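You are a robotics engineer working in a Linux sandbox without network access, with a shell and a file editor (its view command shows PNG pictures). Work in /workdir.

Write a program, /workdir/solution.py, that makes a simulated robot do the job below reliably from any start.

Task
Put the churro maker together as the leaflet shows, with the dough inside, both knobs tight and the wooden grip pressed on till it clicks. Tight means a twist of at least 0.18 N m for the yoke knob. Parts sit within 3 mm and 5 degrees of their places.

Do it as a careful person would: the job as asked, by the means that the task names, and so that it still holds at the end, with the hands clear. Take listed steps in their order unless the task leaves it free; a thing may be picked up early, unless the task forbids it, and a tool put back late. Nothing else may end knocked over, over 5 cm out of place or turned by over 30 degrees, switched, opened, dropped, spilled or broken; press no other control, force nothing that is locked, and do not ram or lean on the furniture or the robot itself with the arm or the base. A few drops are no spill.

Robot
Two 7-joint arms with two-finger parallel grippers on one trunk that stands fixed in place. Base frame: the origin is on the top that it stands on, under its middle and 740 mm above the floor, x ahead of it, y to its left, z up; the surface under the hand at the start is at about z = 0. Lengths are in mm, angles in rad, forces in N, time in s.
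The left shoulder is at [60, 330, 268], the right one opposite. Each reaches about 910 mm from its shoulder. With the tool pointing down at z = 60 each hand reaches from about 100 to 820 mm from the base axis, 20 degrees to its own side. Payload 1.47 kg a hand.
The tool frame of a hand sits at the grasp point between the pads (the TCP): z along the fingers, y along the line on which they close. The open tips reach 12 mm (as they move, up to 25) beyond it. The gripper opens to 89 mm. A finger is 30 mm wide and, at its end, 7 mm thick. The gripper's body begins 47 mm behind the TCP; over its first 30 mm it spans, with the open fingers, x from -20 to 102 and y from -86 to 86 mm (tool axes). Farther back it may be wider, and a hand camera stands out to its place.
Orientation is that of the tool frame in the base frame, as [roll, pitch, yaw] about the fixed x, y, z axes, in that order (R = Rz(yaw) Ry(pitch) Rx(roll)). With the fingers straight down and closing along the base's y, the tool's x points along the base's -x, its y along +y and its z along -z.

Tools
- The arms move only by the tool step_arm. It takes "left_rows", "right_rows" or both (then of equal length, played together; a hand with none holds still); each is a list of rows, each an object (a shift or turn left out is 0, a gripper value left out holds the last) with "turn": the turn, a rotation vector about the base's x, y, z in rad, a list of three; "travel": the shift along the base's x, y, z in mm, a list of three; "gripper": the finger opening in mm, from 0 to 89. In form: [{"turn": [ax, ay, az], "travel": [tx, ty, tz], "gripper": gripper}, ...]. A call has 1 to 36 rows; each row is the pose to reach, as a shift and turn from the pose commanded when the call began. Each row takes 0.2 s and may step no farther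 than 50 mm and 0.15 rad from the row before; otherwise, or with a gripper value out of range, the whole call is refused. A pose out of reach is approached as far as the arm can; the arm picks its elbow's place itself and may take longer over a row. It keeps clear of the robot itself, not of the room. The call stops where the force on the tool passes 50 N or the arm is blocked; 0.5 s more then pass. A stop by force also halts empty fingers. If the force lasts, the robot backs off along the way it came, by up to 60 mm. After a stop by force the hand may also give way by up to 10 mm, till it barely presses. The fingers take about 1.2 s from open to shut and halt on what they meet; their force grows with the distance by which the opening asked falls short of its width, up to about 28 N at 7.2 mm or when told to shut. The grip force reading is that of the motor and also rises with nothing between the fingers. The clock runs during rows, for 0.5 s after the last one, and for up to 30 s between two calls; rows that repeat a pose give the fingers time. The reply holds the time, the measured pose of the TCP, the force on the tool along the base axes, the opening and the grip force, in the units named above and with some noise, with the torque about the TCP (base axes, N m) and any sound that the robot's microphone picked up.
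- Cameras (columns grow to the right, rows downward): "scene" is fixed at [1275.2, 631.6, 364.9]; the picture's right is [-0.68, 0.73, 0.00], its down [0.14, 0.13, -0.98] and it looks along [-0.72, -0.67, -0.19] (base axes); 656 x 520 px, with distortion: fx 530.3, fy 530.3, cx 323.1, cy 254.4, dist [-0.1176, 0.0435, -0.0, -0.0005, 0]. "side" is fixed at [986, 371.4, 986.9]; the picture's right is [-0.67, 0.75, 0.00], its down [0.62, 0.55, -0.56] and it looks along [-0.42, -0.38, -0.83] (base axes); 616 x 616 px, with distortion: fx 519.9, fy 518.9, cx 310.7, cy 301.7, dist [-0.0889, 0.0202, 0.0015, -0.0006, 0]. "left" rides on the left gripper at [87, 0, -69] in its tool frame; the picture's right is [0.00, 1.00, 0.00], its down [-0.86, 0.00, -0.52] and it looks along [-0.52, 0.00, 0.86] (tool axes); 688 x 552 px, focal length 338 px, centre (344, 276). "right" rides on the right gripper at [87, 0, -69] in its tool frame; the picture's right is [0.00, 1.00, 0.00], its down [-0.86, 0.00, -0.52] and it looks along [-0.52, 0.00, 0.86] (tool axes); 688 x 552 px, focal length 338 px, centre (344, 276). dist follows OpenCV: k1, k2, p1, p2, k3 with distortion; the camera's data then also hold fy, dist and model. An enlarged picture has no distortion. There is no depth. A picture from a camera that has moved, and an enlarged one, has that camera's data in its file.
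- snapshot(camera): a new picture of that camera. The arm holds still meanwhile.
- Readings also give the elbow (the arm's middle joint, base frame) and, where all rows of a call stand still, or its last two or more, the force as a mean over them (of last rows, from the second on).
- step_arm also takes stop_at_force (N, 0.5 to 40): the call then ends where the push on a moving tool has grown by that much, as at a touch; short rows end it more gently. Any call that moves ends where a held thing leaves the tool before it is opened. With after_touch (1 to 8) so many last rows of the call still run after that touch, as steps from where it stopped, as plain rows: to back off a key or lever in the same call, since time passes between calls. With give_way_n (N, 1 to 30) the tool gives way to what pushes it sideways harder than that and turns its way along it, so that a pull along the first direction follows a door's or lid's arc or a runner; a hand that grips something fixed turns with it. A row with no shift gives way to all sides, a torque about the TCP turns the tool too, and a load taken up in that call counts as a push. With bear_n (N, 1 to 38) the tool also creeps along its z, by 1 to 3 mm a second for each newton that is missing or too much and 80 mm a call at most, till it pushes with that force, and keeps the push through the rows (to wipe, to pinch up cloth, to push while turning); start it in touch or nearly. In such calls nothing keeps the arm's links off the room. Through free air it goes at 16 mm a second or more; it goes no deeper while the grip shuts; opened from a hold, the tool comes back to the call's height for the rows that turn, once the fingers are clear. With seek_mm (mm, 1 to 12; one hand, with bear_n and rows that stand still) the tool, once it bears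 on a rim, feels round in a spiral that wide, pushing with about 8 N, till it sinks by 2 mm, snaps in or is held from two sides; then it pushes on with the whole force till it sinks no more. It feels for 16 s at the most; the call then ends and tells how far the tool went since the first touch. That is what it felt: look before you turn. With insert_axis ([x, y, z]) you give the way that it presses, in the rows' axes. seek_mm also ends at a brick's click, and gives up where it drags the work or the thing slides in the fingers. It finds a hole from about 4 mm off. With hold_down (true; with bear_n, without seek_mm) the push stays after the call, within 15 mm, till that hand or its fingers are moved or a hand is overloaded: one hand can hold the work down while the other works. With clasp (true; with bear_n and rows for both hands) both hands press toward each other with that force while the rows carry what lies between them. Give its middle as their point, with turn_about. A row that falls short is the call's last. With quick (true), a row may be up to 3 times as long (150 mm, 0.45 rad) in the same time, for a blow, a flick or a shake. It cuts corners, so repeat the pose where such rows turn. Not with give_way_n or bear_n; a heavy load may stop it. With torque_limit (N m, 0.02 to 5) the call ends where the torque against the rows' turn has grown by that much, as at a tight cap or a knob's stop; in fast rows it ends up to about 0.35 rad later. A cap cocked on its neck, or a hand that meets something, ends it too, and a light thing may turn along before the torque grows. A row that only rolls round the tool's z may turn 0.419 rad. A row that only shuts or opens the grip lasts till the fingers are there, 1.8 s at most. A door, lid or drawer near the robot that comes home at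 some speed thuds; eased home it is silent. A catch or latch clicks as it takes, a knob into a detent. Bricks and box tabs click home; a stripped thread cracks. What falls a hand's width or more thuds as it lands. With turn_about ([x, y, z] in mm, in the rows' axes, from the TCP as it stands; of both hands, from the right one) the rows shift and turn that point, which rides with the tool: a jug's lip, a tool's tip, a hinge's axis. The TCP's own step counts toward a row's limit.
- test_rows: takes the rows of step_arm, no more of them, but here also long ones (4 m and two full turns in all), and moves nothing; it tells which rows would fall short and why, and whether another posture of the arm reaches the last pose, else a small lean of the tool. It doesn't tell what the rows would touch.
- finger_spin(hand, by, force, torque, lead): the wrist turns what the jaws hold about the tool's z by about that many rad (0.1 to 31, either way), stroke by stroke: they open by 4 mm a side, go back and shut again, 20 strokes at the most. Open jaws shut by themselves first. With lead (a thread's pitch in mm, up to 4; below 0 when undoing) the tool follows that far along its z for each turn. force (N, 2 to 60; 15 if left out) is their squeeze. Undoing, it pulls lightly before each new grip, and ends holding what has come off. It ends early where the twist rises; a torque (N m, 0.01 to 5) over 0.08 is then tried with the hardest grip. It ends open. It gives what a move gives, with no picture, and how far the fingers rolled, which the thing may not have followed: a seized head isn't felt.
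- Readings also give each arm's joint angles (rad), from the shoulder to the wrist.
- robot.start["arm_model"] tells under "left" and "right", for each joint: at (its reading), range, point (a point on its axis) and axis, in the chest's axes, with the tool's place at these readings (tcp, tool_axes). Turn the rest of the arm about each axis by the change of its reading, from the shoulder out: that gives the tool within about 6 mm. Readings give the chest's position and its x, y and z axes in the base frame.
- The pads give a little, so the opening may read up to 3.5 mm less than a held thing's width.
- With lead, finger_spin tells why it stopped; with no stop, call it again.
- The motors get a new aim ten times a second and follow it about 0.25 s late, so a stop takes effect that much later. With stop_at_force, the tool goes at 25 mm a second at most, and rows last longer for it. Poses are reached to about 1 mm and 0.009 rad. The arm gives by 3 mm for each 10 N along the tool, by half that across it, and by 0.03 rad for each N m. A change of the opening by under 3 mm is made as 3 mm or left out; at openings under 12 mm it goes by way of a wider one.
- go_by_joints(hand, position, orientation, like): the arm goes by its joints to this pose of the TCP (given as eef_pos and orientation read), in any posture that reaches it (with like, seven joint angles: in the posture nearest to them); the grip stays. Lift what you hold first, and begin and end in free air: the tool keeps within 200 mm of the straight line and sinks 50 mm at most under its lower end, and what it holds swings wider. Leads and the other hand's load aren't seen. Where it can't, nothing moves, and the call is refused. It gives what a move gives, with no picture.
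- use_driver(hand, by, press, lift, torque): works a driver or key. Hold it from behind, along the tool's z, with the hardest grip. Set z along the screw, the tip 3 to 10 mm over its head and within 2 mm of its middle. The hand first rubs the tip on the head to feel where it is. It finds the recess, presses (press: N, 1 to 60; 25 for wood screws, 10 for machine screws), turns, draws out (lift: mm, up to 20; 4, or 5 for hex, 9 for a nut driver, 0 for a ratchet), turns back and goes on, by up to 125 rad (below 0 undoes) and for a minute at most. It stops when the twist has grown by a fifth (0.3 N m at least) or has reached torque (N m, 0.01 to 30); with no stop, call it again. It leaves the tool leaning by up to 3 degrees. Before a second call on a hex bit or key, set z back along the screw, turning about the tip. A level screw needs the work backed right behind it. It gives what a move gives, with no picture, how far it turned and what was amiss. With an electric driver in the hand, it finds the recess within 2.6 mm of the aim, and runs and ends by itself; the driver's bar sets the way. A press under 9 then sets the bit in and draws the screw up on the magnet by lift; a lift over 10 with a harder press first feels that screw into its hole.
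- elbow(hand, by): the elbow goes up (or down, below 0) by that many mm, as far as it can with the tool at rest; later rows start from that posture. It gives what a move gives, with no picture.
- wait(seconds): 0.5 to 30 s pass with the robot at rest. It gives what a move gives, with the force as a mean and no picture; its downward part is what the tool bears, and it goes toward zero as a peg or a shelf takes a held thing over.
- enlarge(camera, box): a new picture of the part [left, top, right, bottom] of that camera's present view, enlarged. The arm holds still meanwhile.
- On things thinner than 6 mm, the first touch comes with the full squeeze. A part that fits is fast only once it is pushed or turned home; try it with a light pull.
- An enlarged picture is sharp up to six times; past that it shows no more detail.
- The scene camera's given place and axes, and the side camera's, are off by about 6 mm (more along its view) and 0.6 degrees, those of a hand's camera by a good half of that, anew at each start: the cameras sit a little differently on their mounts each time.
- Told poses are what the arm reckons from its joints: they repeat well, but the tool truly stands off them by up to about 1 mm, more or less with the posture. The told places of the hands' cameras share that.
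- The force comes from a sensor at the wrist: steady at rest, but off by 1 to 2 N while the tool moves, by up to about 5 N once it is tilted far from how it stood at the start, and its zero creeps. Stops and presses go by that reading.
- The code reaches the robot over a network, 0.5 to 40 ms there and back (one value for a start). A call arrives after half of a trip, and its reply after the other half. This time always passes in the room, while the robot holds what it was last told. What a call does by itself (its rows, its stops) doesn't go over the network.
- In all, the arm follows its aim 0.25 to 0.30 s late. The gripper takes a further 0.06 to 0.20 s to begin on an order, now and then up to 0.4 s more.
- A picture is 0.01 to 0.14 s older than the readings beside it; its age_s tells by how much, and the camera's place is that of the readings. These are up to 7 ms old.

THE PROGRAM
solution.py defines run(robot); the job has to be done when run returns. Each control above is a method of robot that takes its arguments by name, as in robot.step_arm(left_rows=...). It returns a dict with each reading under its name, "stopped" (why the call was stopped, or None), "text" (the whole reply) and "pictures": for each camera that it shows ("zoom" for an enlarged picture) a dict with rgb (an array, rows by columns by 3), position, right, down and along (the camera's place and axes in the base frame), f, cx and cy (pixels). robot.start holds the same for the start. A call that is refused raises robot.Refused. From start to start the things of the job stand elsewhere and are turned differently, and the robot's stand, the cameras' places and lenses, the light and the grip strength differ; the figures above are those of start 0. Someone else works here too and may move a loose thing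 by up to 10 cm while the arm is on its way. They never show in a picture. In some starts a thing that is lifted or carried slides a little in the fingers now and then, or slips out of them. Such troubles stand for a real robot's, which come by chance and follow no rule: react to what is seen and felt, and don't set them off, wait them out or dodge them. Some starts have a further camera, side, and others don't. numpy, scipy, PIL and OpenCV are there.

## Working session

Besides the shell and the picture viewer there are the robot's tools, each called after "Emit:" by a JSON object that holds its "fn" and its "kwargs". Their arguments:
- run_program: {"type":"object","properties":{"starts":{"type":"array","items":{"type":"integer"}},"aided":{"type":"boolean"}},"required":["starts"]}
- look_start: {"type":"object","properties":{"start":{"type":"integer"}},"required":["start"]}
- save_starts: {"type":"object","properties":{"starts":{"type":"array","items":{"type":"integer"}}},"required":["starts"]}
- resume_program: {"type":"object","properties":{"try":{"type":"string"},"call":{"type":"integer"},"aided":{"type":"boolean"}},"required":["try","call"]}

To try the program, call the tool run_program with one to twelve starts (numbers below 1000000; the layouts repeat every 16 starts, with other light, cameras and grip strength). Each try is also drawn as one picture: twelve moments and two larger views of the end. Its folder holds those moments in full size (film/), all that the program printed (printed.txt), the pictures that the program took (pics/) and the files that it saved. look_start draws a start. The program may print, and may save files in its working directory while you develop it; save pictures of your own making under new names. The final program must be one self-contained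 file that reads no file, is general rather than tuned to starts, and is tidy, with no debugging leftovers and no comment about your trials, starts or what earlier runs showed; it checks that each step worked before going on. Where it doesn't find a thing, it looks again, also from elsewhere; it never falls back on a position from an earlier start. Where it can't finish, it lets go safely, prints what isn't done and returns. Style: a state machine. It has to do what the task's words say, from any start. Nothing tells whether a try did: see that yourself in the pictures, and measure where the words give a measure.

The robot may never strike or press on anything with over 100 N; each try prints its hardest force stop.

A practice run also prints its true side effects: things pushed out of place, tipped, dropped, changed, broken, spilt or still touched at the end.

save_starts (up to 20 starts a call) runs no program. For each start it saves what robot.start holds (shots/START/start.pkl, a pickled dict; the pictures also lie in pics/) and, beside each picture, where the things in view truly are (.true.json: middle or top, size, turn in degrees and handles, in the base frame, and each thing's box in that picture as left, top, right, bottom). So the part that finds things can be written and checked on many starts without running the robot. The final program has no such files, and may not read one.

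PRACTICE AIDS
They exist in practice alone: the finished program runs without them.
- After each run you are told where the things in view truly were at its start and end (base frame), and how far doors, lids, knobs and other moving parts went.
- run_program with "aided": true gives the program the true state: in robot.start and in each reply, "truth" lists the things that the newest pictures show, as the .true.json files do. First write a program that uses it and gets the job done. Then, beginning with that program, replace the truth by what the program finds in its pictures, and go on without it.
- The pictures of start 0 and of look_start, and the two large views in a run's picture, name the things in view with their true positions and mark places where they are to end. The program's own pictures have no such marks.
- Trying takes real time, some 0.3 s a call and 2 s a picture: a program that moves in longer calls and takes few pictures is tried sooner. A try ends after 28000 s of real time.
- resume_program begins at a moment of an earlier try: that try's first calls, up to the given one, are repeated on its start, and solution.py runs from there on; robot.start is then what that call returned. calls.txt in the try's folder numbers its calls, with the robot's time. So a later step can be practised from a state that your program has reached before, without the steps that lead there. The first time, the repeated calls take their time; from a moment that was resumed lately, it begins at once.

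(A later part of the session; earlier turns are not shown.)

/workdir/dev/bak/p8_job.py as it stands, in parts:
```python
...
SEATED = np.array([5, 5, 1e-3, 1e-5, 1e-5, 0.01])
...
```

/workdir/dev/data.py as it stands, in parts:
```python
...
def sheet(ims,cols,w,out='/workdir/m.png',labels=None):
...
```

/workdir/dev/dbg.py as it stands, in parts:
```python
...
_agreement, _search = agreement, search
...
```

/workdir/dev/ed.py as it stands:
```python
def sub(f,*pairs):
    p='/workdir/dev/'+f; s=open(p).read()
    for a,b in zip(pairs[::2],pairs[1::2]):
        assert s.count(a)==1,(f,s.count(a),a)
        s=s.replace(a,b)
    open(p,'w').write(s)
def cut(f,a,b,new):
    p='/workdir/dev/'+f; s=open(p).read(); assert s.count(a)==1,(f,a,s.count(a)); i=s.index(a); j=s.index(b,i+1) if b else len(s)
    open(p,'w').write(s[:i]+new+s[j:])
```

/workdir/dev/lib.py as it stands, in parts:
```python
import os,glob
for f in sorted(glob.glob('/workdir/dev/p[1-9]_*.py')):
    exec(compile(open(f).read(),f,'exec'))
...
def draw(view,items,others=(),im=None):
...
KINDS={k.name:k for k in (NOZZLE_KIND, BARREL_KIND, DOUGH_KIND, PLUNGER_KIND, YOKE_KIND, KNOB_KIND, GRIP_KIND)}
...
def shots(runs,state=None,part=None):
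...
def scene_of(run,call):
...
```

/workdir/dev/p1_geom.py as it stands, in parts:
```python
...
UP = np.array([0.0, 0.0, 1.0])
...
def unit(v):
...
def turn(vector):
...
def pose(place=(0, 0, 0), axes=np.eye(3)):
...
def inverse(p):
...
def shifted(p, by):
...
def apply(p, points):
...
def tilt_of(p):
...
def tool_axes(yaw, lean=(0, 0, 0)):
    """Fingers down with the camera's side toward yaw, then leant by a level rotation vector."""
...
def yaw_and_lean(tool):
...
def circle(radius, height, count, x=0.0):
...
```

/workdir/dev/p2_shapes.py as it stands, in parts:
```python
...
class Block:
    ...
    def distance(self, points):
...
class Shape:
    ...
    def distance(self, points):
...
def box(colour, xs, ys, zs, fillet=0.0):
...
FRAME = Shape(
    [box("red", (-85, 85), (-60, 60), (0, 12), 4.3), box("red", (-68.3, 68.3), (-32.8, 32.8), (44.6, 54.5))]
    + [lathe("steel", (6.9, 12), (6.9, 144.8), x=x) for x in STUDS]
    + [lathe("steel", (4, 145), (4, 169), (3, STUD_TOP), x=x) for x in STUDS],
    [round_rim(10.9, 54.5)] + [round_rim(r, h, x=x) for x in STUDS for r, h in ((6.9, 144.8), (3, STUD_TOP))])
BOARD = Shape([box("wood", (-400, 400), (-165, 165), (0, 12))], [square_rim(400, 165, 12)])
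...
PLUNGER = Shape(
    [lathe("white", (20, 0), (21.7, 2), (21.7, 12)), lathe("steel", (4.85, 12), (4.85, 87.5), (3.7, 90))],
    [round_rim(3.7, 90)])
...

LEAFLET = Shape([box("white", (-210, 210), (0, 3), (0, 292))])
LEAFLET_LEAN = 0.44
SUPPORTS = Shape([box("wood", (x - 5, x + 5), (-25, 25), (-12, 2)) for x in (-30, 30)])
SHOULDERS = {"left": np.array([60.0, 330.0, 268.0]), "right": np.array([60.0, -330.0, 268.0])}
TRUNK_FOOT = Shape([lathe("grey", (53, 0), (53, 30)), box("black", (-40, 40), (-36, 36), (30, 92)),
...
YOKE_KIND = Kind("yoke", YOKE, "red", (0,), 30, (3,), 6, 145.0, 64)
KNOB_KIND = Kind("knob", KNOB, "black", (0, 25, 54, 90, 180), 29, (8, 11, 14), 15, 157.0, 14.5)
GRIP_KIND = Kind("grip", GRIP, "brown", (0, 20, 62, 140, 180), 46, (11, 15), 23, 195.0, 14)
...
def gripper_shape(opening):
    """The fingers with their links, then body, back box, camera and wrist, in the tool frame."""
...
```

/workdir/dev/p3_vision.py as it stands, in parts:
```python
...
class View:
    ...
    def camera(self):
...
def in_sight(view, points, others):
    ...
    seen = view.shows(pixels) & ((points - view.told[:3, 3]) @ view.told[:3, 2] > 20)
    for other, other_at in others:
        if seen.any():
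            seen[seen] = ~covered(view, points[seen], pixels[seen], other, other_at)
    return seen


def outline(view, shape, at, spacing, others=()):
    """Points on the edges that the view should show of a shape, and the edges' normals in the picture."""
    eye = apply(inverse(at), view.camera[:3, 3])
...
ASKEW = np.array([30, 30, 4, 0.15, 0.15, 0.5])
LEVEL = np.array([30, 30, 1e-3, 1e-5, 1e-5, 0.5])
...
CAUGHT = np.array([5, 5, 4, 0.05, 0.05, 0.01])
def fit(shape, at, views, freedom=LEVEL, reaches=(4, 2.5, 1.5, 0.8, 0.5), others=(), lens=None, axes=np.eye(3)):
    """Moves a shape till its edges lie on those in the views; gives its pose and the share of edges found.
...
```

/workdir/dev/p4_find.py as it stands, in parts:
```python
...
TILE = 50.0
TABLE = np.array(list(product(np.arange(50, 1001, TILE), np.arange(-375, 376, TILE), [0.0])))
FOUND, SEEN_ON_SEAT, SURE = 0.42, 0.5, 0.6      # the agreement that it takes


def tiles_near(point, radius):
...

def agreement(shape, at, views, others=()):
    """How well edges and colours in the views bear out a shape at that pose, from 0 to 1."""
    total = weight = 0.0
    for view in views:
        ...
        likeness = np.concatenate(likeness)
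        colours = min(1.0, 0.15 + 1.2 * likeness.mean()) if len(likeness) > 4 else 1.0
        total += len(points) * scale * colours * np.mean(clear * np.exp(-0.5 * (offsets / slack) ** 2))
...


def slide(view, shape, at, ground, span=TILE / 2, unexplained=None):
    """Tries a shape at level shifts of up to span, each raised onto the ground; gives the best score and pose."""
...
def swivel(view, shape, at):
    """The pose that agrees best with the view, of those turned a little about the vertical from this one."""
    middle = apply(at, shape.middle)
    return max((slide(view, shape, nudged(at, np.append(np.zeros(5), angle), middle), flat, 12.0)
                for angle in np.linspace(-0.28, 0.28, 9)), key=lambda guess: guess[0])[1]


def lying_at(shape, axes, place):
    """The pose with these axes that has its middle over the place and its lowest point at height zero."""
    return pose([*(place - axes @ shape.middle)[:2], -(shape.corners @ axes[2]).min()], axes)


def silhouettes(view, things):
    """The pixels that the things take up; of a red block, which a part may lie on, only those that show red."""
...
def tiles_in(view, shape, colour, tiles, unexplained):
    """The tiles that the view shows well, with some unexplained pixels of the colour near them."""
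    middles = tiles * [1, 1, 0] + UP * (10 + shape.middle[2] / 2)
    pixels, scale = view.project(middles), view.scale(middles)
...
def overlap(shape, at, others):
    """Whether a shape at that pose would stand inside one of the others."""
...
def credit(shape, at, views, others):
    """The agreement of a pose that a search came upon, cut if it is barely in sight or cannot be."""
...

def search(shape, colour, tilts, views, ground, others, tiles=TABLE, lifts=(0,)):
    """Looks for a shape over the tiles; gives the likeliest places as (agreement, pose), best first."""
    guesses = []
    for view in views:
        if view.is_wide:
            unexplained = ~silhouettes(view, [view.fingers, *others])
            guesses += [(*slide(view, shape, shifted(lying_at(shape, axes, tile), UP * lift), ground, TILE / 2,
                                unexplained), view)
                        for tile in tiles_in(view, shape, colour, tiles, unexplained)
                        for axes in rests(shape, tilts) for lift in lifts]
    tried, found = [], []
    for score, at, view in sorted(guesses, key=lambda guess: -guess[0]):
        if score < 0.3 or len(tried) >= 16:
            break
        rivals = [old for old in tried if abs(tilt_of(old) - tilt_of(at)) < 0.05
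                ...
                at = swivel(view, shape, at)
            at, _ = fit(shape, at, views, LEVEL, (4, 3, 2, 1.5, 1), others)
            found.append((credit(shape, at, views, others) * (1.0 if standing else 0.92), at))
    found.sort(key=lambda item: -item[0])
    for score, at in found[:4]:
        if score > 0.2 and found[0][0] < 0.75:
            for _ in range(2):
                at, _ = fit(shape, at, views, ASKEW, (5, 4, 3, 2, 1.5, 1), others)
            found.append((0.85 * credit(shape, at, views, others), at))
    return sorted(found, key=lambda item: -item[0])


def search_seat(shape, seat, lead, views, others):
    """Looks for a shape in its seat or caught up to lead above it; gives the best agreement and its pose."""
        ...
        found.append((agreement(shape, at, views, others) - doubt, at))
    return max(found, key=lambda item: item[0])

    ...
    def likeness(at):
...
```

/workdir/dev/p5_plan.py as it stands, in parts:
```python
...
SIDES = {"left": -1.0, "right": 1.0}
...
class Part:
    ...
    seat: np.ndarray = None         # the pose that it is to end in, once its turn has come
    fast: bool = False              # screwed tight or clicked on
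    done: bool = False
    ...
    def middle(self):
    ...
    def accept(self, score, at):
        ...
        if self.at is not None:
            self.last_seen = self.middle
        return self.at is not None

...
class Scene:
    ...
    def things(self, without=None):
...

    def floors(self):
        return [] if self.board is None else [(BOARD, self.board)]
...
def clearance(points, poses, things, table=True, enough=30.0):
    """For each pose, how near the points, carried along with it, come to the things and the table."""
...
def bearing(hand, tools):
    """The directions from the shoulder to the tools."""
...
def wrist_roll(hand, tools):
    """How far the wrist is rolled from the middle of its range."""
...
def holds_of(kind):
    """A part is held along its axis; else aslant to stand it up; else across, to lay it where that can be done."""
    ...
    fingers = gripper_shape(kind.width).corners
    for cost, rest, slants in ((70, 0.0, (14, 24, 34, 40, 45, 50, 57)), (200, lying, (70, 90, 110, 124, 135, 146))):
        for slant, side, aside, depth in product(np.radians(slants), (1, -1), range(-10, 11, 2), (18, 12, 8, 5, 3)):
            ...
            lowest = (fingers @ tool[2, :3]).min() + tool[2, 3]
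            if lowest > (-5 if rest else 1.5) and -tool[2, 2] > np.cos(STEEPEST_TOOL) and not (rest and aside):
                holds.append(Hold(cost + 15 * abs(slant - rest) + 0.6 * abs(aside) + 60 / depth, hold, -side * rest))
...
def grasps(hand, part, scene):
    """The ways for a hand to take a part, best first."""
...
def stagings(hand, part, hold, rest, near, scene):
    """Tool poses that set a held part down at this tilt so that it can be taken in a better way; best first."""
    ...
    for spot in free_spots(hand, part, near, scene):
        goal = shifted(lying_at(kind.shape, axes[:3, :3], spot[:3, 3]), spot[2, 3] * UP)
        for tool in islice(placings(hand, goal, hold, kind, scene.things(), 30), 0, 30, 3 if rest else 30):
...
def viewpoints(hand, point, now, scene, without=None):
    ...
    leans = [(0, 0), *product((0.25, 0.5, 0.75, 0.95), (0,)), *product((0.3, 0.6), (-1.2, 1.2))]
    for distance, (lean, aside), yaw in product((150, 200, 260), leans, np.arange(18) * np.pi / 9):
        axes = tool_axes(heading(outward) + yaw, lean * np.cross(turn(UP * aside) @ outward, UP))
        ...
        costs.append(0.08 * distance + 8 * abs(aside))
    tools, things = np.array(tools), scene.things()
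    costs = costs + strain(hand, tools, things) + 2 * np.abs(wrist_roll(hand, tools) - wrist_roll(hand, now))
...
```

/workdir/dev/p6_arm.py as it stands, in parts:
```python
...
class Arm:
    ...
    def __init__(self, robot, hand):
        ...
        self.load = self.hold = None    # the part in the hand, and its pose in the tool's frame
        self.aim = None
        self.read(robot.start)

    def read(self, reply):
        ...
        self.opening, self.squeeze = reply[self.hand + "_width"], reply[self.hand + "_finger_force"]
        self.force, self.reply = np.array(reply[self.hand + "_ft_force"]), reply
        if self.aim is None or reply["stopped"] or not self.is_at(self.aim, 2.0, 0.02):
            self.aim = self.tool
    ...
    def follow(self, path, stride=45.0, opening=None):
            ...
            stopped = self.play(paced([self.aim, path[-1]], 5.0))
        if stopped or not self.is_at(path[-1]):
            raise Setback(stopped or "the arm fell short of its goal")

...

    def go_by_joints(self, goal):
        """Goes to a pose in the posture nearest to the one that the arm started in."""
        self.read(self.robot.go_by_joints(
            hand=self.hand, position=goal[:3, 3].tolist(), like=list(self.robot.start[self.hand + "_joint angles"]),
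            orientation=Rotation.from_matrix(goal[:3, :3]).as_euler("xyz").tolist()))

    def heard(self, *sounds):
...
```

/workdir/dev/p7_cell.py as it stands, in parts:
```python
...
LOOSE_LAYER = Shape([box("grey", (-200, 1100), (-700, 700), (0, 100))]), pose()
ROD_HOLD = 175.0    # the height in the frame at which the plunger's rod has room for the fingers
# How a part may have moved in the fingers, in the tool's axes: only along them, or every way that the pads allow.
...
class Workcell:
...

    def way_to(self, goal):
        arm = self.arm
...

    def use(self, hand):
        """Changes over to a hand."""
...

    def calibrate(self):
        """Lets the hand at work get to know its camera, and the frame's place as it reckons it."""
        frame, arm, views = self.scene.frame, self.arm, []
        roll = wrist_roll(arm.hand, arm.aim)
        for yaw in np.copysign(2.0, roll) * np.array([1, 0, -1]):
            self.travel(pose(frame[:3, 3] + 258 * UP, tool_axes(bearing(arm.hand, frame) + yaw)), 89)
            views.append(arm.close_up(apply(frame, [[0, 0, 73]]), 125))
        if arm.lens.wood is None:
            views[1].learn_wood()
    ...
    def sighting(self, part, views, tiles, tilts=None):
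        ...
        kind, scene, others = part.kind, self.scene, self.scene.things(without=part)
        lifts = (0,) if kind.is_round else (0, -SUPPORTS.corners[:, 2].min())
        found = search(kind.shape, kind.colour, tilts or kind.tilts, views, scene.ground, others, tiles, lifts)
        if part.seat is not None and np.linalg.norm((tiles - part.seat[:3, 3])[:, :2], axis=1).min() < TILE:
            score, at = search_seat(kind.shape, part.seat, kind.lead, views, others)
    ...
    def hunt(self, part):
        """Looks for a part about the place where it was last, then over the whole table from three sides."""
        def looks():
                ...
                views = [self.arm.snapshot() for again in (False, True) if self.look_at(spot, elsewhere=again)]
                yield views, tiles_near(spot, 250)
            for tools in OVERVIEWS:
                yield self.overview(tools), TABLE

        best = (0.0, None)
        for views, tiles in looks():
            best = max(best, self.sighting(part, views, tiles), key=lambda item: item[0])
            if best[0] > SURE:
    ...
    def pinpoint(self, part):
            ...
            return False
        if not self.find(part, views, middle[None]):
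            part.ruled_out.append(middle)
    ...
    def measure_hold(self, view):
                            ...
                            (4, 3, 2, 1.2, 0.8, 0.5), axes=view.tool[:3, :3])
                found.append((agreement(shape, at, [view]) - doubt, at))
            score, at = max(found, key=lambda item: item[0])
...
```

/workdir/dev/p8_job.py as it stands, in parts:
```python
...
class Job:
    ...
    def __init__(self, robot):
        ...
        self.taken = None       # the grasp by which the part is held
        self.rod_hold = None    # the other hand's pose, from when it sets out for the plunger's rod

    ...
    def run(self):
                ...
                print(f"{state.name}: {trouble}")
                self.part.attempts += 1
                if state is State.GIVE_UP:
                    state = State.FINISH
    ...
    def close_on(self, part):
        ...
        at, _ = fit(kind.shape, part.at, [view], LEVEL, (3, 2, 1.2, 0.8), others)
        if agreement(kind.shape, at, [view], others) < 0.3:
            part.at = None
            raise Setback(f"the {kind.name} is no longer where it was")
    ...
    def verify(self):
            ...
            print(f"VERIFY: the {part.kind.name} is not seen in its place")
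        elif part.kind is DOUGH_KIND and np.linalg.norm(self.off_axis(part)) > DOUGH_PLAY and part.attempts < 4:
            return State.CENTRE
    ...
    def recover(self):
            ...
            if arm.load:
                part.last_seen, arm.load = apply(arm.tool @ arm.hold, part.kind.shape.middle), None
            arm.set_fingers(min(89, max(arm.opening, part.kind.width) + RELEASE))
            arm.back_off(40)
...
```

View /workdir/m.png

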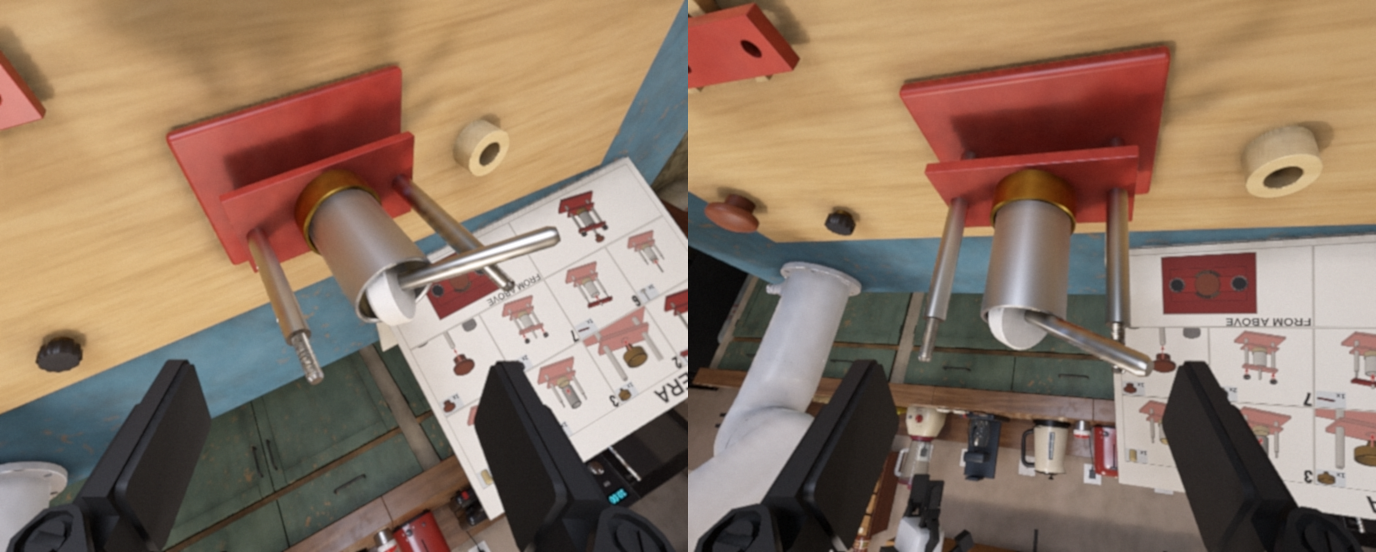

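```bash
cd /workdir/dev; mkdir -p bak/c5; cp p*.py dbg.py bak/c5/; cat > /tmp/e1.py <<'E'
import sys; sys.path.insert(0,'/workdir/dev')
from ed import *
sub('p4_find.py',
'''TABLE = np.array(list(product(np.arange(50, 1001, TILE), np.arange(-375, 376, TILE), [0.0])))
''','''# A tile is a square to search, with the height above the ground at which the thing may lie there.
TABLE = np.array(list(product(np.arange(50, 1001, TILE), np.arange(-375, 376, TILE), [0.0])))
PERCHES = np.array(list(product((-75, -25, 25, 75), (-25, 25), np.arange(25.0, 150, 20))))     # about the frame
ANY_TILT = tuple(range(0, 181, 15))
''',
'''def agreement(shape, at, views, others=()):
    """How well edges and colours in the views bear out a shape at that pose, from 0 to 1."""
''','''def agreement(shape, at, views, others=(), trust=0.15):
    """How well the views bear out a shape at that pose, from 0 to 1; edges in wrong colours count with the trust."""
''',
'''min(1.0, 0.15 + 1.2 * likeness.mean())''','''min(1.0, trust + 1.2 * likeness.mean())''',
'''FOUND, SEEN_ON_SEAT, SURE = 0.42, 0.5, 0.6      # the agreement that it takes
''','''FOUND, SEEN_ON_SEAT, SURE = 0.42, 0.5, 0.6      # the agreement that it takes
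EXPECTED = 0.6      # the trust in the edges of a part that was just seen there; shade may change its colour
''',
'''    middles = tiles * [1, 1, 0] + UP * (10''','''    middles = tiles + UP * (10''',
'''    middle = apply(at, shape.middle)
    return any(other.distance(apply(inverse(other_at) @ at, shape.skin)).min() < -5 for other, other_at in others
               if other.distance(apply(inverse(other_at), middle)) < shape.radius)
''','''    for other, other_at in others:
        if other.distance(apply(inverse(other_at) @ at, shape.middle)) < shape.radius:
            points = apply(inverse(other_at) @ at, shape.skin)
            in_mouth = (points[:, 2] > other.height - 30) & (other.mouth is not None)
            if np.any((other.distance(points) < -5) & ~in_mouth):
                return True
    return False
''',
'''tiles=TABLE, lifts=(0,)):''','''tiles=TABLE):''',
'''            guesses += [(*slide(view, shape, shifted(lying_at(shape, axes, tile), UP * lift), ground, TILE / 2,
                                unexplained), view)
                        for tile in tiles_in(view, shape, colour, tiles, unexplained)
                        for axes in rests(shape, tilts) for lift in lifts]
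''','''            guesses += [(*slide(view, shape, lying_at(shape, axes, tile), ground, TILE / 2, unexplained), view)
                        for tile in tiles_in(view, shape, colour, tiles, unexplained) for axes in rests(shape, tilts)]
''',
'''    """The pose with these axes that has its middle over the place and its lowest point at height zero."""
    return pose([*(place - axes @ shape.middle)[:2], -(shape.corners @ axes[2]).min()], axes)''',
'''    """The pose with these axes that has its middle over the place and its lowest point at the place's height."""
    return pose([*(place - axes @ shape.middle)[:2], place[2] - (shape.corners @ axes[2]).min()], axes)''')
sub('p5_plan.py','''shifted(lying_at(kind.shape, axes[:3, :3], spot[:3, 3]), spot[2, 3] * UP)''','''lying_at(kind.shape, axes[:3, :3], spot[:3, 3])''')
E
python /tmp/e1.py; cat > x.py <<'E'
from lib import *
import time
np.set_printoptions(precision=2,suppress=True,linewidth=200)
S=[d for d in shots(['032_start111'],['locate'],['plunger']) if d['call']>199][:5]
sc=scene_of('032_start111',210)
tiles=apply(sc.frame,PERCHES)-[0,0,12]
for pick in ((0,1),(2,3)):
    V=[S[i]['view'] for i in pick]; t=time.time()
    r=search(PLUNGER,'white',ANY_TILT,V,sc.ground,sc.things(sc.parts[3]),tiles)
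    print(time.time()-t,[(round(float(s),2),apply(at,PLUNGER.middle).round().tolist(),round(np.degrees(tilt_of(at)))) for s,at in r[:8]])
E
OMP_NUM_THREADS=1 python x.py
```

```text
41.77621078491211 [(0.27, [561.0, -112.0, 213.0], 165), (0.26, [511.0, -96.0, 198.0], 15), (0.26, [512.0, -99.0, 198.0], 15), (0.25, [561.0, -109.0, 214.0], 168), (0.25, [568.0, -8.0, 193.0], 165), (0.24, [533.0, -98.0, 190.0], 150), (0.24, [568.0, -10.0, 193.0], 167), (0.23, [531.0, -97.0, 189.0], 151)]
11.959372520446777 [(0.21, [514.0, -29.0, 101.0], 75), (0.19, [514.0, -29.0, 101.0], 77), (0.14, [518.0, -31.0, 141.0], 75), (0.0, [517.0, -30.0, 91.0], 90), (0.0, [519.0, -30.0, 121.0], 75)]
```

```bash
cd /workdir/dev; cat > x.py <<'E'
from lib import *
import time
np.set_printoptions(precision=2,suppress=True,linewidth=200)
S=[d for d in shots(['032_start111'],['locate'],['plunger']) if d['call']>199][:5]
sc=scene_of('032_start111',210); O=sc.things(sc.parts[3])
A=turn(UP*0.5)@turn([0,np.radians(64),0]); at=pose([542,-38,168]-A@PLUNGER.middle,A)
V=[s['view'] for s in S[:4]]
for _ in range(3): at,q=fit(PLUNGER,at,V,ASKEW,(5,4,3,2,1.5,1),O)
print(at,q,[round(agreement(PLUNGER,at,[v],O),2) for v in V],credit(PLUNGER,at,V[:2],O),credit(PLUNGER,at,V[2:],O),overlap(PLUNGER,at,O))
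for v in V:
    un=~silhouettes(v,[v.fingers,*O]); print(slide(v,PLUNGER,shifted(at,-24*UP),sc.ground,25,un)[0],slide(v,PLUNGER,shifted(at,-24*UP),sc.ground,25)[0])
sheet([draw(v,[(PLUNGER,at)],O) for v in V[2:]],2,688)
E
OMP_NUM_THREADS=1 python x.py
```

```text
[[  0.41  -0.45   0.79 506.83]
 [  0.14   0.89   0.43 -58.01]
 [ -0.9   -0.06   0.43 148.28]
 [  0.     0.     0.     1.  ]] 0.6579793234738559 [np.float64(0.48), np.float64(0.65), 0.0, np.float64(0.82)] 0.5673152329229824 0.8159357873622984 False
0.13980162 0.6366766
0.28307408 0.68863386
0.0 0.0
0.13320336 0.8880223
```

View /workdir/m.png

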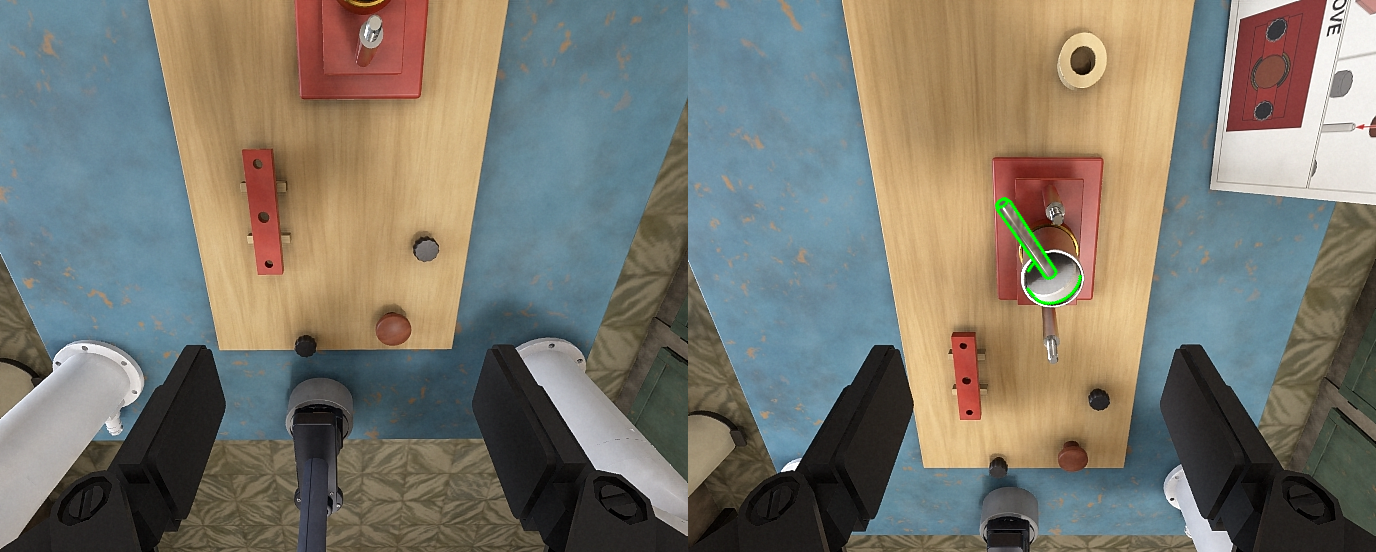

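```bash
cd /workdir/dev; cat > /tmp/e2.py <<'E'
import sys; sys.path.insert(0,'/workdir/dev')
from ed import *
sub('p4_find.py',
'''np.arange(25.0, 150, 20))))     # about the frame''','''np.arange(25.0, 150, 15))))     # about the frame''',
'''    guesses = []
    for view in views:
        if view.is_wide:
            unexplained = ~silhouettes(view, [view.fingers, *others])
''','''    guesses, perched = [], tiles[:, 2].max() > BOARD.height
    for view in views:
        if view.is_wide:
            known = [other for other in others if not perched or other[0] is shape]
            unexplained = ~silhouettes(view, [view.fingers, *known])
''',
'''            at, _ = fit(shape, at, views, LEVEL, (4, 3, 2, 1.5, 1), others)
            found.append((credit(shape, at, views, others) * (1.0 if standing else 0.92), at))
    found.sort(key=lambda item: -item[0])
    for score, at in found[:4]:
        if score > 0.2 and found[0][0] < 0.75:
            for _ in range(2):
                at, _ = fit(shape, at, views, ASKEW, (5, 4, 3, 2, 1.5, 1), others)
            found.append((0.85 * credit(shape, at, views, others), at))
    return sorted(found, key=lambda item: -item[0])
''','''            if perched:
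                found.append(fit_askew(shape, at, views, others))
            else:
                at, _ = fit(shape, at, views, LEVEL, (4, 3, 2, 1.5, 1), others)
                found.append((credit(shape, at, views, others) * (1.0 if standing else 0.92), at))
    found.sort(key=lambda item: -item[0])
    found += [fit_askew(shape, at, views, others) for score, at in found[:4] if score > 0.2 and found[0][0] < 0.75]
    return sorted(found, key=lambda item: -item[0])
''',
'''def search(shape, colour''','''def fit_askew(shape, at, views, others):
    """Fits a shape that may lean on something; gives its credit, a little cut, and its pose."""
    for _ in range(2):
        at, _ = fit(shape, at, views, ASKEW, (5, 4, 3, 2, 1.5, 1), others)
    return 0.85 * credit(shape, at, views, others), at


def search(shape, colour''',
'''    found = []
    for rise, freedom, doubt in [(0, SEATED, 0.0)] + [(rise, CAUGHT, 0.1) for rise in np.arange(0, lead + 1, 5)]:
        at, _ = fit(shape, shifted(seat, rise * UP), views, freedom, (3, 2, 1.2, 0.8), others)
''','''    guesses = [(np.zeros(3), SEATED, 0.0)] + [(aside, SEATED, 0.02) for aside in circle(2.5, 0, 6)]
    found = []
    for shift, freedom, doubt in guesses + [(rise * UP, CAUGHT, 0.1) for rise in np.arange(0, lead + 1, 5)]:
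        at, _ = fit(shape, shifted(seat, shift), views, freedom, (2, 1.5, 1, 0.8), others)
''')
sub('p2_shapes.py','''(8, 11, 14), 15, 157.0''','''(8, 11, 14), 14, 157.0''',
'''

LEAFLET = Shape(''','''LEAFLET = Shape(''',
'''SHOULDERS = {''','''ABOVE_FRAME = Shape([box("grey", (-85, 85), (-60, 60), (0, 240))])      # as far as a part on it may stand out
SHOULDERS = {''')
sub('p5_plan.py',
'''(200, lying, (70, 90, 110, 124, 135, 146))):''','''(200, lying, (70, 90, 110, 124, 135, 148))):''',
''' and not (rest and aside):''',''' and not (rest and aside % 10):''',
'''    def floors(self):''','''    def obstacles(self):
        """The things, and the room above the frame while a part that went astray may lie there."""
        astray = any(part.is_astray for part in self.parts)
        return self.things() + ([(ABOVE_FRAME, self.frame)] if astray else [])

    def floors(self):''',
'''    fast: bool = False ''','''    is_astray: bool = False         # it has slipped from the fingers and not been seen since
    fast: bool = False ''',
'''            self.last_seen = self.middle
''','''            self.last_seen, self.is_astray = self.middle, False
''',
'''    tools, things = np.array(tools), scene.things()''','''    tools, things = np.array(tools), scene.obstacles()''',
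'''product((150, 200, 260), leans''','''product((150, 200, 260), leans''')
sub('p6_arm.py',
'''        self.aim = None
        self.read(robot.start)''','''        self.bumps = []         # where the tool has run into something on its way
        self.aim = None
        self.read(robot.start)''',
'''        self.force, self.reply = np.array(reply[self.hand + "_ft_force"]), reply
''','''        self.force, self.joints = np.array(reply[self.hand + "_ft_force"]), np.array(reply[self.hand + "_joint angles"])
        self.reply = reply
''',
'''        if stopped or not self.is_at(path[-1]):
            raise''','''        if stopped and ("force" in stopped or "blocked" in stopped):
            self.bumps.append(self.tool)
        if stopped or not self.is_at(path[-1]):
            raise''',
'''    def go_by_joints(self, goal):
        """Goes to a pose in the posture nearest to the one that the arm started in."""
        self.read(self.robot.go_by_joints(
            hand=self.hand, position=goal[:3, 3].tolist(), like=list(self.robot.start[self.hand + "_joint angles"]),
            orientation=Rotation.from_matrix(goal[:3, :3]).as_euler("xyz").tolist()))
''','''    def go_by_joints(self, goal, like):
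        angles = Rotation.from_matrix(goal[:3, :3]).as_euler("xyz")
        self.read(self.robot.go_by_joints(
            hand=self.hand, position=goal[:3, 3].tolist(), orientation=angles.tolist(), like=list(like)))
''')
cut('p7_cell.py','    def way_to(self, goal):','    def use(self, hand):','''    def hand_points(self):
        """Points all over the gripper and its load, in the tool's frame."""
        arm = self.arm
        load = [apply(arm.hold, arm.load.kind.shape.skin)] if arm.load else []
        return np.vstack([gripper_shape(round(arm.opening)).skin, *load])

    def way_to(self, goal):
        return route(self.arm.hand, self.arm.aim, goal, self.hand_points(), self.scene.obstacles() + [LOOSE_LAYER])

    def is_clear(self, way):
        """Whether a way keeps off the fixtures, as far as its ends allow, and off where the tool once met something."""
        poses = np.array([way[0], *paced(way, 20.0)])
        gaps = clearance(self.hand_points(), poses, self.scene.fixtures, False, 10.0)
        bumps = (np.linalg.norm(poses[5:, :3, 3] - bump[:3, 3], axis=1).min() for bump in self.arm.bumps)
        return gaps.min() > min(gaps[0], gaps[-1], 8.0) - 1.5 and min(bumps, default=np.inf) > 25

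    def can_reach(self, goal, *further):
        way = self.way_to(goal)
        return self.is_clear(way) and self.arm.can_follow([*way, *further])

    def travel(self, goal, opening=None):
        self.arm.follow(self.way_to(goal), 30.0 if self.arm.load else 45.0, opening)

    def park(self):
        """Takes the hand out of the way, and by the joints into its usual posture if it has strayed from that."""
        arm, outward = self.arm, -SIDES[self.arm.hand] * 0.85
        goal = pose(SHOULDERS[arm.hand] + turn(UP * outward) @ [270, 0, 62], tool_axes(outward))
        try:
            self.travel(goal)
        except Setback:
            self.rise()
        if not arm.is_at(goal) or np.abs(arm.joints - PARKED).max() > 1.0:
            arm.go_by_joints(goal, PARKED)

    def rise(self):
        """Gets the hand high enough to go by the joints: straight up, else toward its shoulder too."""
        arm = self.arm
        for inward in (0, 80, 160):
            place = arm.aim[:2, 3] + inward * unit(SHOULDERS[arm.hand][:2] - arm.aim[:2, 3])
            way = paced([arm.aim, pose([*place, 340], arm.aim[:3, :3] if inward == 0 else tool_axes(
                yaw_and_lean(arm.aim)[0]))], 15.0)
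            if self.is_clear([arm.aim, *way]):
                arm.play(way + way[-1:])
            if arm.tool[2, 3] > 290:
                return
        raise Setback("the arm cannot get clear")

''')
sub('p7_cell.py',
'''ROD_HOLD = 175.0''','''PARKED = (-0.2, -0.8, -0.4, 2.3, -0.3, 1.6, 0.4)    # the joint angles of an arm that is out of the way
ROD_HOLD = 175.0''',
'''        frame, arm, views = self.scene.frame, self.arm, []
        roll = wrist_roll(arm.hand, arm.aim)
        for yaw in np.copysign(2.0, roll) * np.array([1, 0, -1]):
            self.travel(pose(frame[:3, 3] + 258 * UP, tool_axes(bearing(arm.hand, frame) + yaw)), 89)
            views.append(arm.close_up(apply(frame, [[0, 0, 73]]), 125))
''','''        frame, arm = self.scene.frame, self.arm
        views = [arm.close_up(apply(frame, [[0, 0, 73]]), 125) for _ in self.turns_above_frame(258)]
''',
'''    def calibrate(self):''','''    def turns_above_frame(self, height):
        """Holds the hand above the frame, turned three ways one after another."""
        frame, hand = self.scene.frame, self.arm.hand
        for yaw in np.copysign(2.0, wrist_roll(hand, self.arm.aim)) * np.array([1, 0, -1]):
            self.travel(pose(frame[:3, 3] + height * UP, tool_axes(bearing(hand, frame) + yaw)), 89)
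            yield yaw

    def calibrate(self):''',
'''        lifts = (0,) if kind.is_round else (0, -SUPPORTS.corners[:, 2].min())
        found = search(kind.shape, kind.colour, tilts or kind.tilts, views, scene.ground, others, tiles, lifts)
''','''        if kind is YOKE_KIND and not tiles[:, 2].any():
            tiles = np.vstack([tiles, tiles - UP * SUPPORTS.corners[:, 2].min()])
        found = search(kind.shape, kind.colour, tilts or kind.tilts, views, scene.ground, others, tiles)
        if part.at is not None:
            found.append(fit_askew(kind.shape, part.at, views, others))
''',
'''        """Looks for a part about the place where it was last, then over the whole table from three sides."""''',
'''        """Looks for a part about the place where it was last, then on the frame, then over the whole table."""''',
'''                yield views, tiles_near(spot, 250)
            for tools in OVERVIEWS:
                yield self.overview(tools), TABLE
''','''                yield views, tiles_near(spot, 250), None
                if np.linalg.norm((spot - self.scene.frame[:3, 3])[:2]) < 150:
                    views = [self.arm.snapshot() for _ in self.turns_above_frame(290)]
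                    yield views, apply(self.scene.frame, PERCHES) - BOARD.height * UP, ANY_TILT
            for tools in OVERVIEWS:
                yield self.overview(tools), TABLE, None
''',
'''        for views, tiles in looks():
            best = max(best, self.sighting(part, views, tiles), key=lambda item: item[0])''',
'''        for look in looks():
            best = max(best, self.sighting(part, *look), key=lambda item: item[0])''',
'''self.find(part, views, middle[None]):''','''self.find(part, views, middle[None] * [1, 1, 0]):''',
'''found.append((agreement(shape, at, [view]) - doubt, at))''','''found.append((agreement(shape, at, [view], trust=EXPECTED) - doubt, at))''')
sub('p8_job.py',
'''if agreement(kind.shape, at, [view], others) < 0.3:
            part.at = None''','''if agreement(kind.shape, at, [view], others, EXPECTED) < 0.3:
            part.at = None''',
'''> DOUGH_PLAY and part.attempts < 4:''','''> DOUGH_PLAY and self.shoves < 3:''',
'''        self.part.attempts += 1
        grasp = self.close_on(barrel)''','''        self.shoves += 1
        grasp = self.close_on(barrel)''',
'''        self.rod_hold = None    # the other''','''        self.shoves = 0         # how often the dough has been shoved toward the frame's axis
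        self.rod_hold = None    # the other''',
'''                part.last_seen, arm.load = apply(arm.tool @ arm.hold, part.kind.shape.middle), None
''','''                part.last_seen = apply(arm.tool @ arm.hold, part.kind.shape.middle)
                part.is_astray, arm.load = True, None
''')
sub('dbg.py','def agreement(shape, at, views, others=()):\n    s = _agreement(shape, at, views, others)','def agreement(shape, at, views, others=(), trust=0.15):\n    s = _agreement(shape, at, views, others, trust)')
E
python /tmp/e2.py; grep -n "^GRIP = " -A4 p2_shapes.py; cat > x.py <<'E'
from lib import *
import time
np.set_printoptions(precision=2,suppress=True,linewidth=200)
S=[d for d in shots(['032_start111'],['locate'],['plunger']) if d['call']>199][:5]
sc=scene_of('032_start111',210)
tiles=apply(sc.frame,PERCHES)-[0,0,12]
for pick in ((1,3),):
    V=[S[i]['view'] for i in pick]; t=time.time()
    r=search(PLUNGER,'white',ANY_TILT,V,sc.ground,sc.things(sc.parts[3]),tiles)
    print(time.time()-t,[(round(float(s),2),apply(at,PLUNGER.middle).round().tolist(),round(np.degrees(tilt_of(at)))) for s,at in r[:8]])
E
OMP_NUM_THREADS=1 python x.py; cat t_ver.py | head -30
```

```text
123:GRIP = Shape([lathe("brown", (13, 14), (21, 17.3), (22.9, 19.6), (22.9, 25.7), (20.9, 29.4), (11, 33)),
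124-              lathe("brown", (13, 0), (13, 14))])
125-LEAFLET = Shape([box("white", (-210, 210), (0, 3), (0, 292))])
126-LEAFLET_LEAN = 0.44
127-SUPPORTS = Shape([box("wood", (x - 5, x + 5), (-25, 25), (-12, 2)) for x in (-30, 30)])
127.75830602645874 [(0.42, [545.0, -39.0, 179.0], 61), (0.42, [545.0, -39.0, 179.0], 61), (0.38, [486.0, -68.0, 129.0], 129), (0.37, [529.0, -41.0, 134.0], 154), (0.36, [549.0, -40.0, 192.0], 58), (0.36, [549.0, -40.0, 192.0], 58), (0.36, [487.0, -65.0, 128.0], 133), (0.3, [545.0, -36.0, 161.0], 91)]
from lib import *
import sys
np.set_printoptions(precision=1,suppress=True,linewidth=200)
order=['nozzle','barrel','dough','plunger','yoke','knob','grip']
for run in sys.argv[1:]:
  for d in shots([run],['verify']):
    k=KINDS[d['part']]; v=d['view']; seat=d['seat'].copy(); seat[2,3]=12+k.seat
    others=[(FRAME,d['frame'])]+[(KINDS[n].shape,at) for n,at,done in d['parts'] if done]
    s,at=search_seat(k.shape,seat,0,[v],others); s2,at2=search_seat(k.shape,seat,k.lead,[v],others)
    line='%s %-8s %.2f %s %.1f | %.2f %s'%(run,k.name,s,at[:3,3]-seat[:3,3],np.degrees(tilt_of(at)),s2,at2[:3,3]-seat[:3,3])
    if k.name!='grip':
        n=KINDS[order[order.index(k.name)+1]]; sn=d['frame']@pose([56.5*(n.name=='knob'),0,n.seat])
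        s3,at3=search_seat(n.shape,sn,n.lead,[v],others+[(k.shape,at)]); line+=' | absent %s %.2f %s'%(n.name,s3,at3[:3,3]-sn[:3,3])
    print(line)
```

```bash
cd /workdir/dev; cat > /tmp/e3.py <<'E'
import sys; sys.path.insert(0,'/workdir/dev')
from ed import *
sub('p4_find.py',
'''np.arange(25.0, 150, 15))))''','''np.arange(30.0, 151, 30))))''',
'''    for view in views:
        if view.is_wide:
            known''','''    for view in views[:1] if perched else views:
        if view.is_wide:
            known''',
'''found.append(fit_askew(shape, at, views, others))
            else''','''found.append(fit_askew(shape, plumb(views, shape, at), views, others))
            else''',
'''def lying_at(shape''','''def plumb(views, shape, at):
    """The pose that agrees best with all views, of those along the first one's line of sight through this one."""
    sight = unit(apply(at, shape.middle) - views[0].camera[:3, 3])
    return max((shifted(at, depth * sight) for depth in np.arange(-45, 46, 3)),
               key=lambda guess: sum(slide(view, shape, guess, flat, 3.0)[0] for view in views))


def lying_at(shape''')
sub('p2_shapes.py','''(13, 14))])
LEAFLET''','''(13, 14))])

LEAFLET''')
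E
python /tmp/e3.py; sed -i 's/((1,3),)/((3,1),(1,3),(1,0))/' x.py; OMP_NUM_THREADS=1 python x.py & cat > x2.py <<'E'
from lib import *
np.set_printoptions(precision=1,suppress=True,linewidth=200)
for d in shots(['028','029','032'],['verify'],['dough']):
    k=KINDS[d['part']]; v=d['view']; seat=d['seat'].copy(); seat[2,3]=12+k.seat
    others=[(FRAME,d['frame'])]+[(KINDS[n].shape,at) for n,at,done in d['parts'] if done]
    s,at=search_seat(k.shape,seat,0,[v],others); t=[t for t in d['truth'] if 'roll' in t['name']]
    F=np.array([t['centre'] for t in d['truth'] if 'frame' in t['name']][0])
    print(d['file'][14:28],'%.2f'%s,(at[:3,3]-d['frame'][:3,3])[:2],t and (np.array(t[0]['centre'])-F)[:2])
E
OMP_NUM_THREADS=1 python x2.py; wait
```

```text
028_start64/sh 0.92 [ 0.4 -0.5] [1. 0.]
028_start65/sh 0.91 [-1.5  1. ] [-1.  1.]
028_start72/sh 0.92 [1.  1.5] [1. 2.]
028_start74/sh 0.78 [-4.4 -3.4] [-1. -1.]
028_start76/sh 0.90 [0.4 1.1] [0. 2.]
028_start78/sh 0.93 [0.8 0.8] [1. 1.]
029_start81/sh 0.91 [ 3.3 -0.7] [4. 0.]
029_start81/sh 0.95 [ 0.5 -1. ] [ 0. -1.]
029_start82/sh 0.81 [1.  1.5] [1. 2.]
029_start83/sh 0.58 [ 2.1 -0.1] [ 0. -1.]
029_start86/sh 0.79 [-0.8  1.6] [0. 1.]
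029_start87/sh 0.60 [2.9 1.6] [4. 3.]
029_start87/sh 0.93 [1.3 0.8] [1. 1.]
029_start89/sh 0.94 [0.1 0. ] [0. 0.]
029_start90/sh 0.94 [ 2.6 -2. ] [ 3. -2.]
029_start90/sh 0.95 [ 1.6 -0.7] [ 1. -1.]
029_start91/sh 0.83 [1.8 1. ] [1. 0.]
029_start93/sh 0.77 [ 2.3 -2.5] [ 2. -3.]
029_start93/sh 0.92 [ 0.7 -1.7] [ 1. -1.]
029_start95/sh 0.91 [1.9 0.5] [2. 1.]
032_start100/s 0.88 [ 2.2 -1.9] [ 2. -2.]
032_start102/s 0.92 [-0.3 -0. ] [0. 0.]
032_start104/s 0.93 [ 0.6 -0.3] [1. 0.]
032_start109/s 0.91 [-2.1  1.6] [-3.  2.]
032_start110/s 0.91 [-1.2  1.9] [-1.  2.]
032_start110/s 0.90 [-0.1  0.9] [0. 1.]
032_start111/s 0.91 [ 1.3 -1.4] [ 1. -1.]
032_start99/sh 0.89 [1.9 0.1] [1. 1.]
36.923290491104126 [(0.62, [543.0, -39.0, 168.0], 64), (0.62, [543.0, -39.0, 168.0], 64), (0.44, [529.0, -38.0, 131.0], 145), (0.44, [529.0, -38.0, 131.0], 145), (0.41, [488.0, -57.0, 130.0], 138), (0.41, [488.0, -67.0, 127.0], 134), (0.39, [488.0, -57.0, 130.0], 138), (0.38, [534.0, -38.0, 133.0], 134)]
45.15432667732239 [(0.25, [568.0, -38.0, 133.0], 175), (0.25, [568.0, -37.0, 133.0], 174), (0.23, [565.0, -47.0, 132.0], 175), (0.23, [565.0, -47.0, 132.0], 175), (0.22, [576.0, -147.0, 157.0], 91), (0.22, [576.0, -147.0, 157.0], 91), (0.17, [560.0, -59.0, 172.0], 89), (0.17, [559.0, -151.0, 149.0], 103)]
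45.6273992061615 [(0.28, [548.0, -47.0, 167.0], 108), (0.28, [548.0, -47.0, 167.0], 108), (0.28, [613.0, -100.0, 97.0], 91), (0.27, [613.0, -100.0, 97.0], 91), (0.26, [570.0, -86.0, 169.0], 90), (0.26, [570.0, -83.0, 170.0], 91), (0.25, [567.0, -38.0, 130.0], 175), (0.25, [592.0, -94.0, 169.0], 106)]
```

```bash
cd /workdir/dev; python - <<'E'
from ed import *
cut('p4_find.py','    guesses = [(np.zeros(3), SEATED','    return max(found, key=lambda item: item[0])','''    guesses = [(aside, SEATED, 0.0) for aside in (np.zeros(3), *circle(2.5, 0, 6))]
    found = []
    for shift, freedom, doubt in guesses + [(rise * UP, CAUGHT, 0.1) for rise in np.arange(0, lead + 1, 5)]:
        at, _ = fit(shape, shifted(seat, shift), views, freedom, (2.5, 1.8, 1.2, 0.8), others)
        found.append((agreement(shape, at, views, others) - doubt - 0.003 * np.sum((at - seat)[:2, 3] ** 2), at))
''')
E
OMP_NUM_THREADS=1 python x2.py | awk '{$1=substr($1,10,4)}1' | paste - - ; cat > x.py <<'E'
from lib import *
import time
np.set_printoptions(precision=2,suppress=True,linewidth=200)
print({k:len(holds_of(v)) for k,v in KINDS.items()})
for run,call,i in (('032_start102',229,5),('032_start109',480,5)):
    sc=scene_of(run,call); p=[p for p in sc.parts if p.kind is KNOB_KIND and p.at is not None and p.at[2,2]<0][0]
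    for h in SIDES:
        t=time.time(); G=list(islice(grasps(h,p,sc),3))
        for g in G: print(run,h,round(g.cost),g.tool[:3,3],g.tool[:3,2],g.hold.at[:3,3],round(np.degrees(tilt_of(g.hold.at))),g.opening)
        if G:
            g=G[0]; T=list(islice(stagings(h,p,g.hold.at,g.hold.rest,p.middle,sc),2)); print('  stage',[(t[:3,3],t[:3,2]) for t in T],time.time()-t)
E
OMP_NUM_THREADS=1 python x.py
```

```text
64/s 0.92 [ 0.4 -0.5] [1. 0.]	65/s 0.92 [-1.5 1. ] [-1. 1.]
72/s 0.91 [1. 1.5] [1. 2.]	74/s 0.79 [-1.8 -0.5] [-1. -1.]
76/s 0.90 [0.4 1.1] [0. 2.]	78/s 0.93 [0.7 0.8] [1. 1.]
81/s 0.90 [ 3.3 -0.7] [4. 0.]	81/s 0.95 [ 0.5 -1. ] [ 0. -1.]
82/s 0.84 [1.5 1.4] [1. 2.]	83/s 0.59 [ 2.1 -0.1] [ 0. -1.]
86/s 0.80 [-0.8 1.6] [0. 1.]	87/s 0.87 [3.8 2.2] [4. 3.]
87/s 0.93 [1.3 0.8] [1. 1.]	89/s 0.94 [0.1 0. ] [0. 0.]
90/s 0.91 [ 2.7 -2. ] [ 3. -2.]	90/s 0.94 [ 1.6 -0.7] [ 1. -1.]
91/s 0.84 [1.8 1. ] [1. 0.]	93/s 0.82 [ 2.8 -3. ] [ 2. -3.]
93/s 0.91 [ 0.7 -1.6] [ 1. -1.]	95/s 0.92 [1.9 0.5] [2. 1.]
100/ 0.88 [ 2.3 -1.9] [ 2. -2.]	102/ 0.92 [-0.4 -0. ] [0. 0.]
104/ 0.93 [ 0.6 -0.3] [1. 0.]	109/ 0.91 [-2.1 1.6] [-3. 2.]
110/ 0.91 [-1.2 1.9] [-1. 2.]	110/ 0.90 [-0.1 0.9] [0. 1.]
111/ 0.90 [ 1.3 -1.4] [ 1. -1.]	99/s 0.88 [1.9 0.1] [1. 1.]
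{'nozzle': 854, 'barrel': 933, 'dough': 873, 'plunger': 884, 'yoke': 1, 'knob': 343, 'grip': 620}
032_start102 right 259 [ 469.18 -207.34   32.11] [ 0.03  0.53 -0.85] [-17.42   0.     9.84] 32 45
032_start102 right 267 [ 469.18 -207.34   32.11] [ 0.03  0.53 -0.85] [-17.42   0.     9.84] 32 37
  stage [(array([468.74,  91.11,  46.19]), array([ 0.65,  0.55, -0.53])), (array([448.74,  91.12,  46.19]), array([ 0.65,  0.55, -0.53]))] 0.7946724891662598Traceback (most recent call last):
  File "/workdir/dev/x.py", line 6, in <module>
    sc=scene_of(run,call); p=[p for p in sc.parts if p.kind is KNOB_KIND and p.at is not None and p.at[2,2]<0][0]
                             ~~~~~~~~~~~~~~~~~~~~~~~~~~~~~~~~~~~~~~~~~~~~~~~~~~~~~~~~~~~~~~~~~~~~~~~~~~~~~~~~~^^^
IndexError: list index out of range
```

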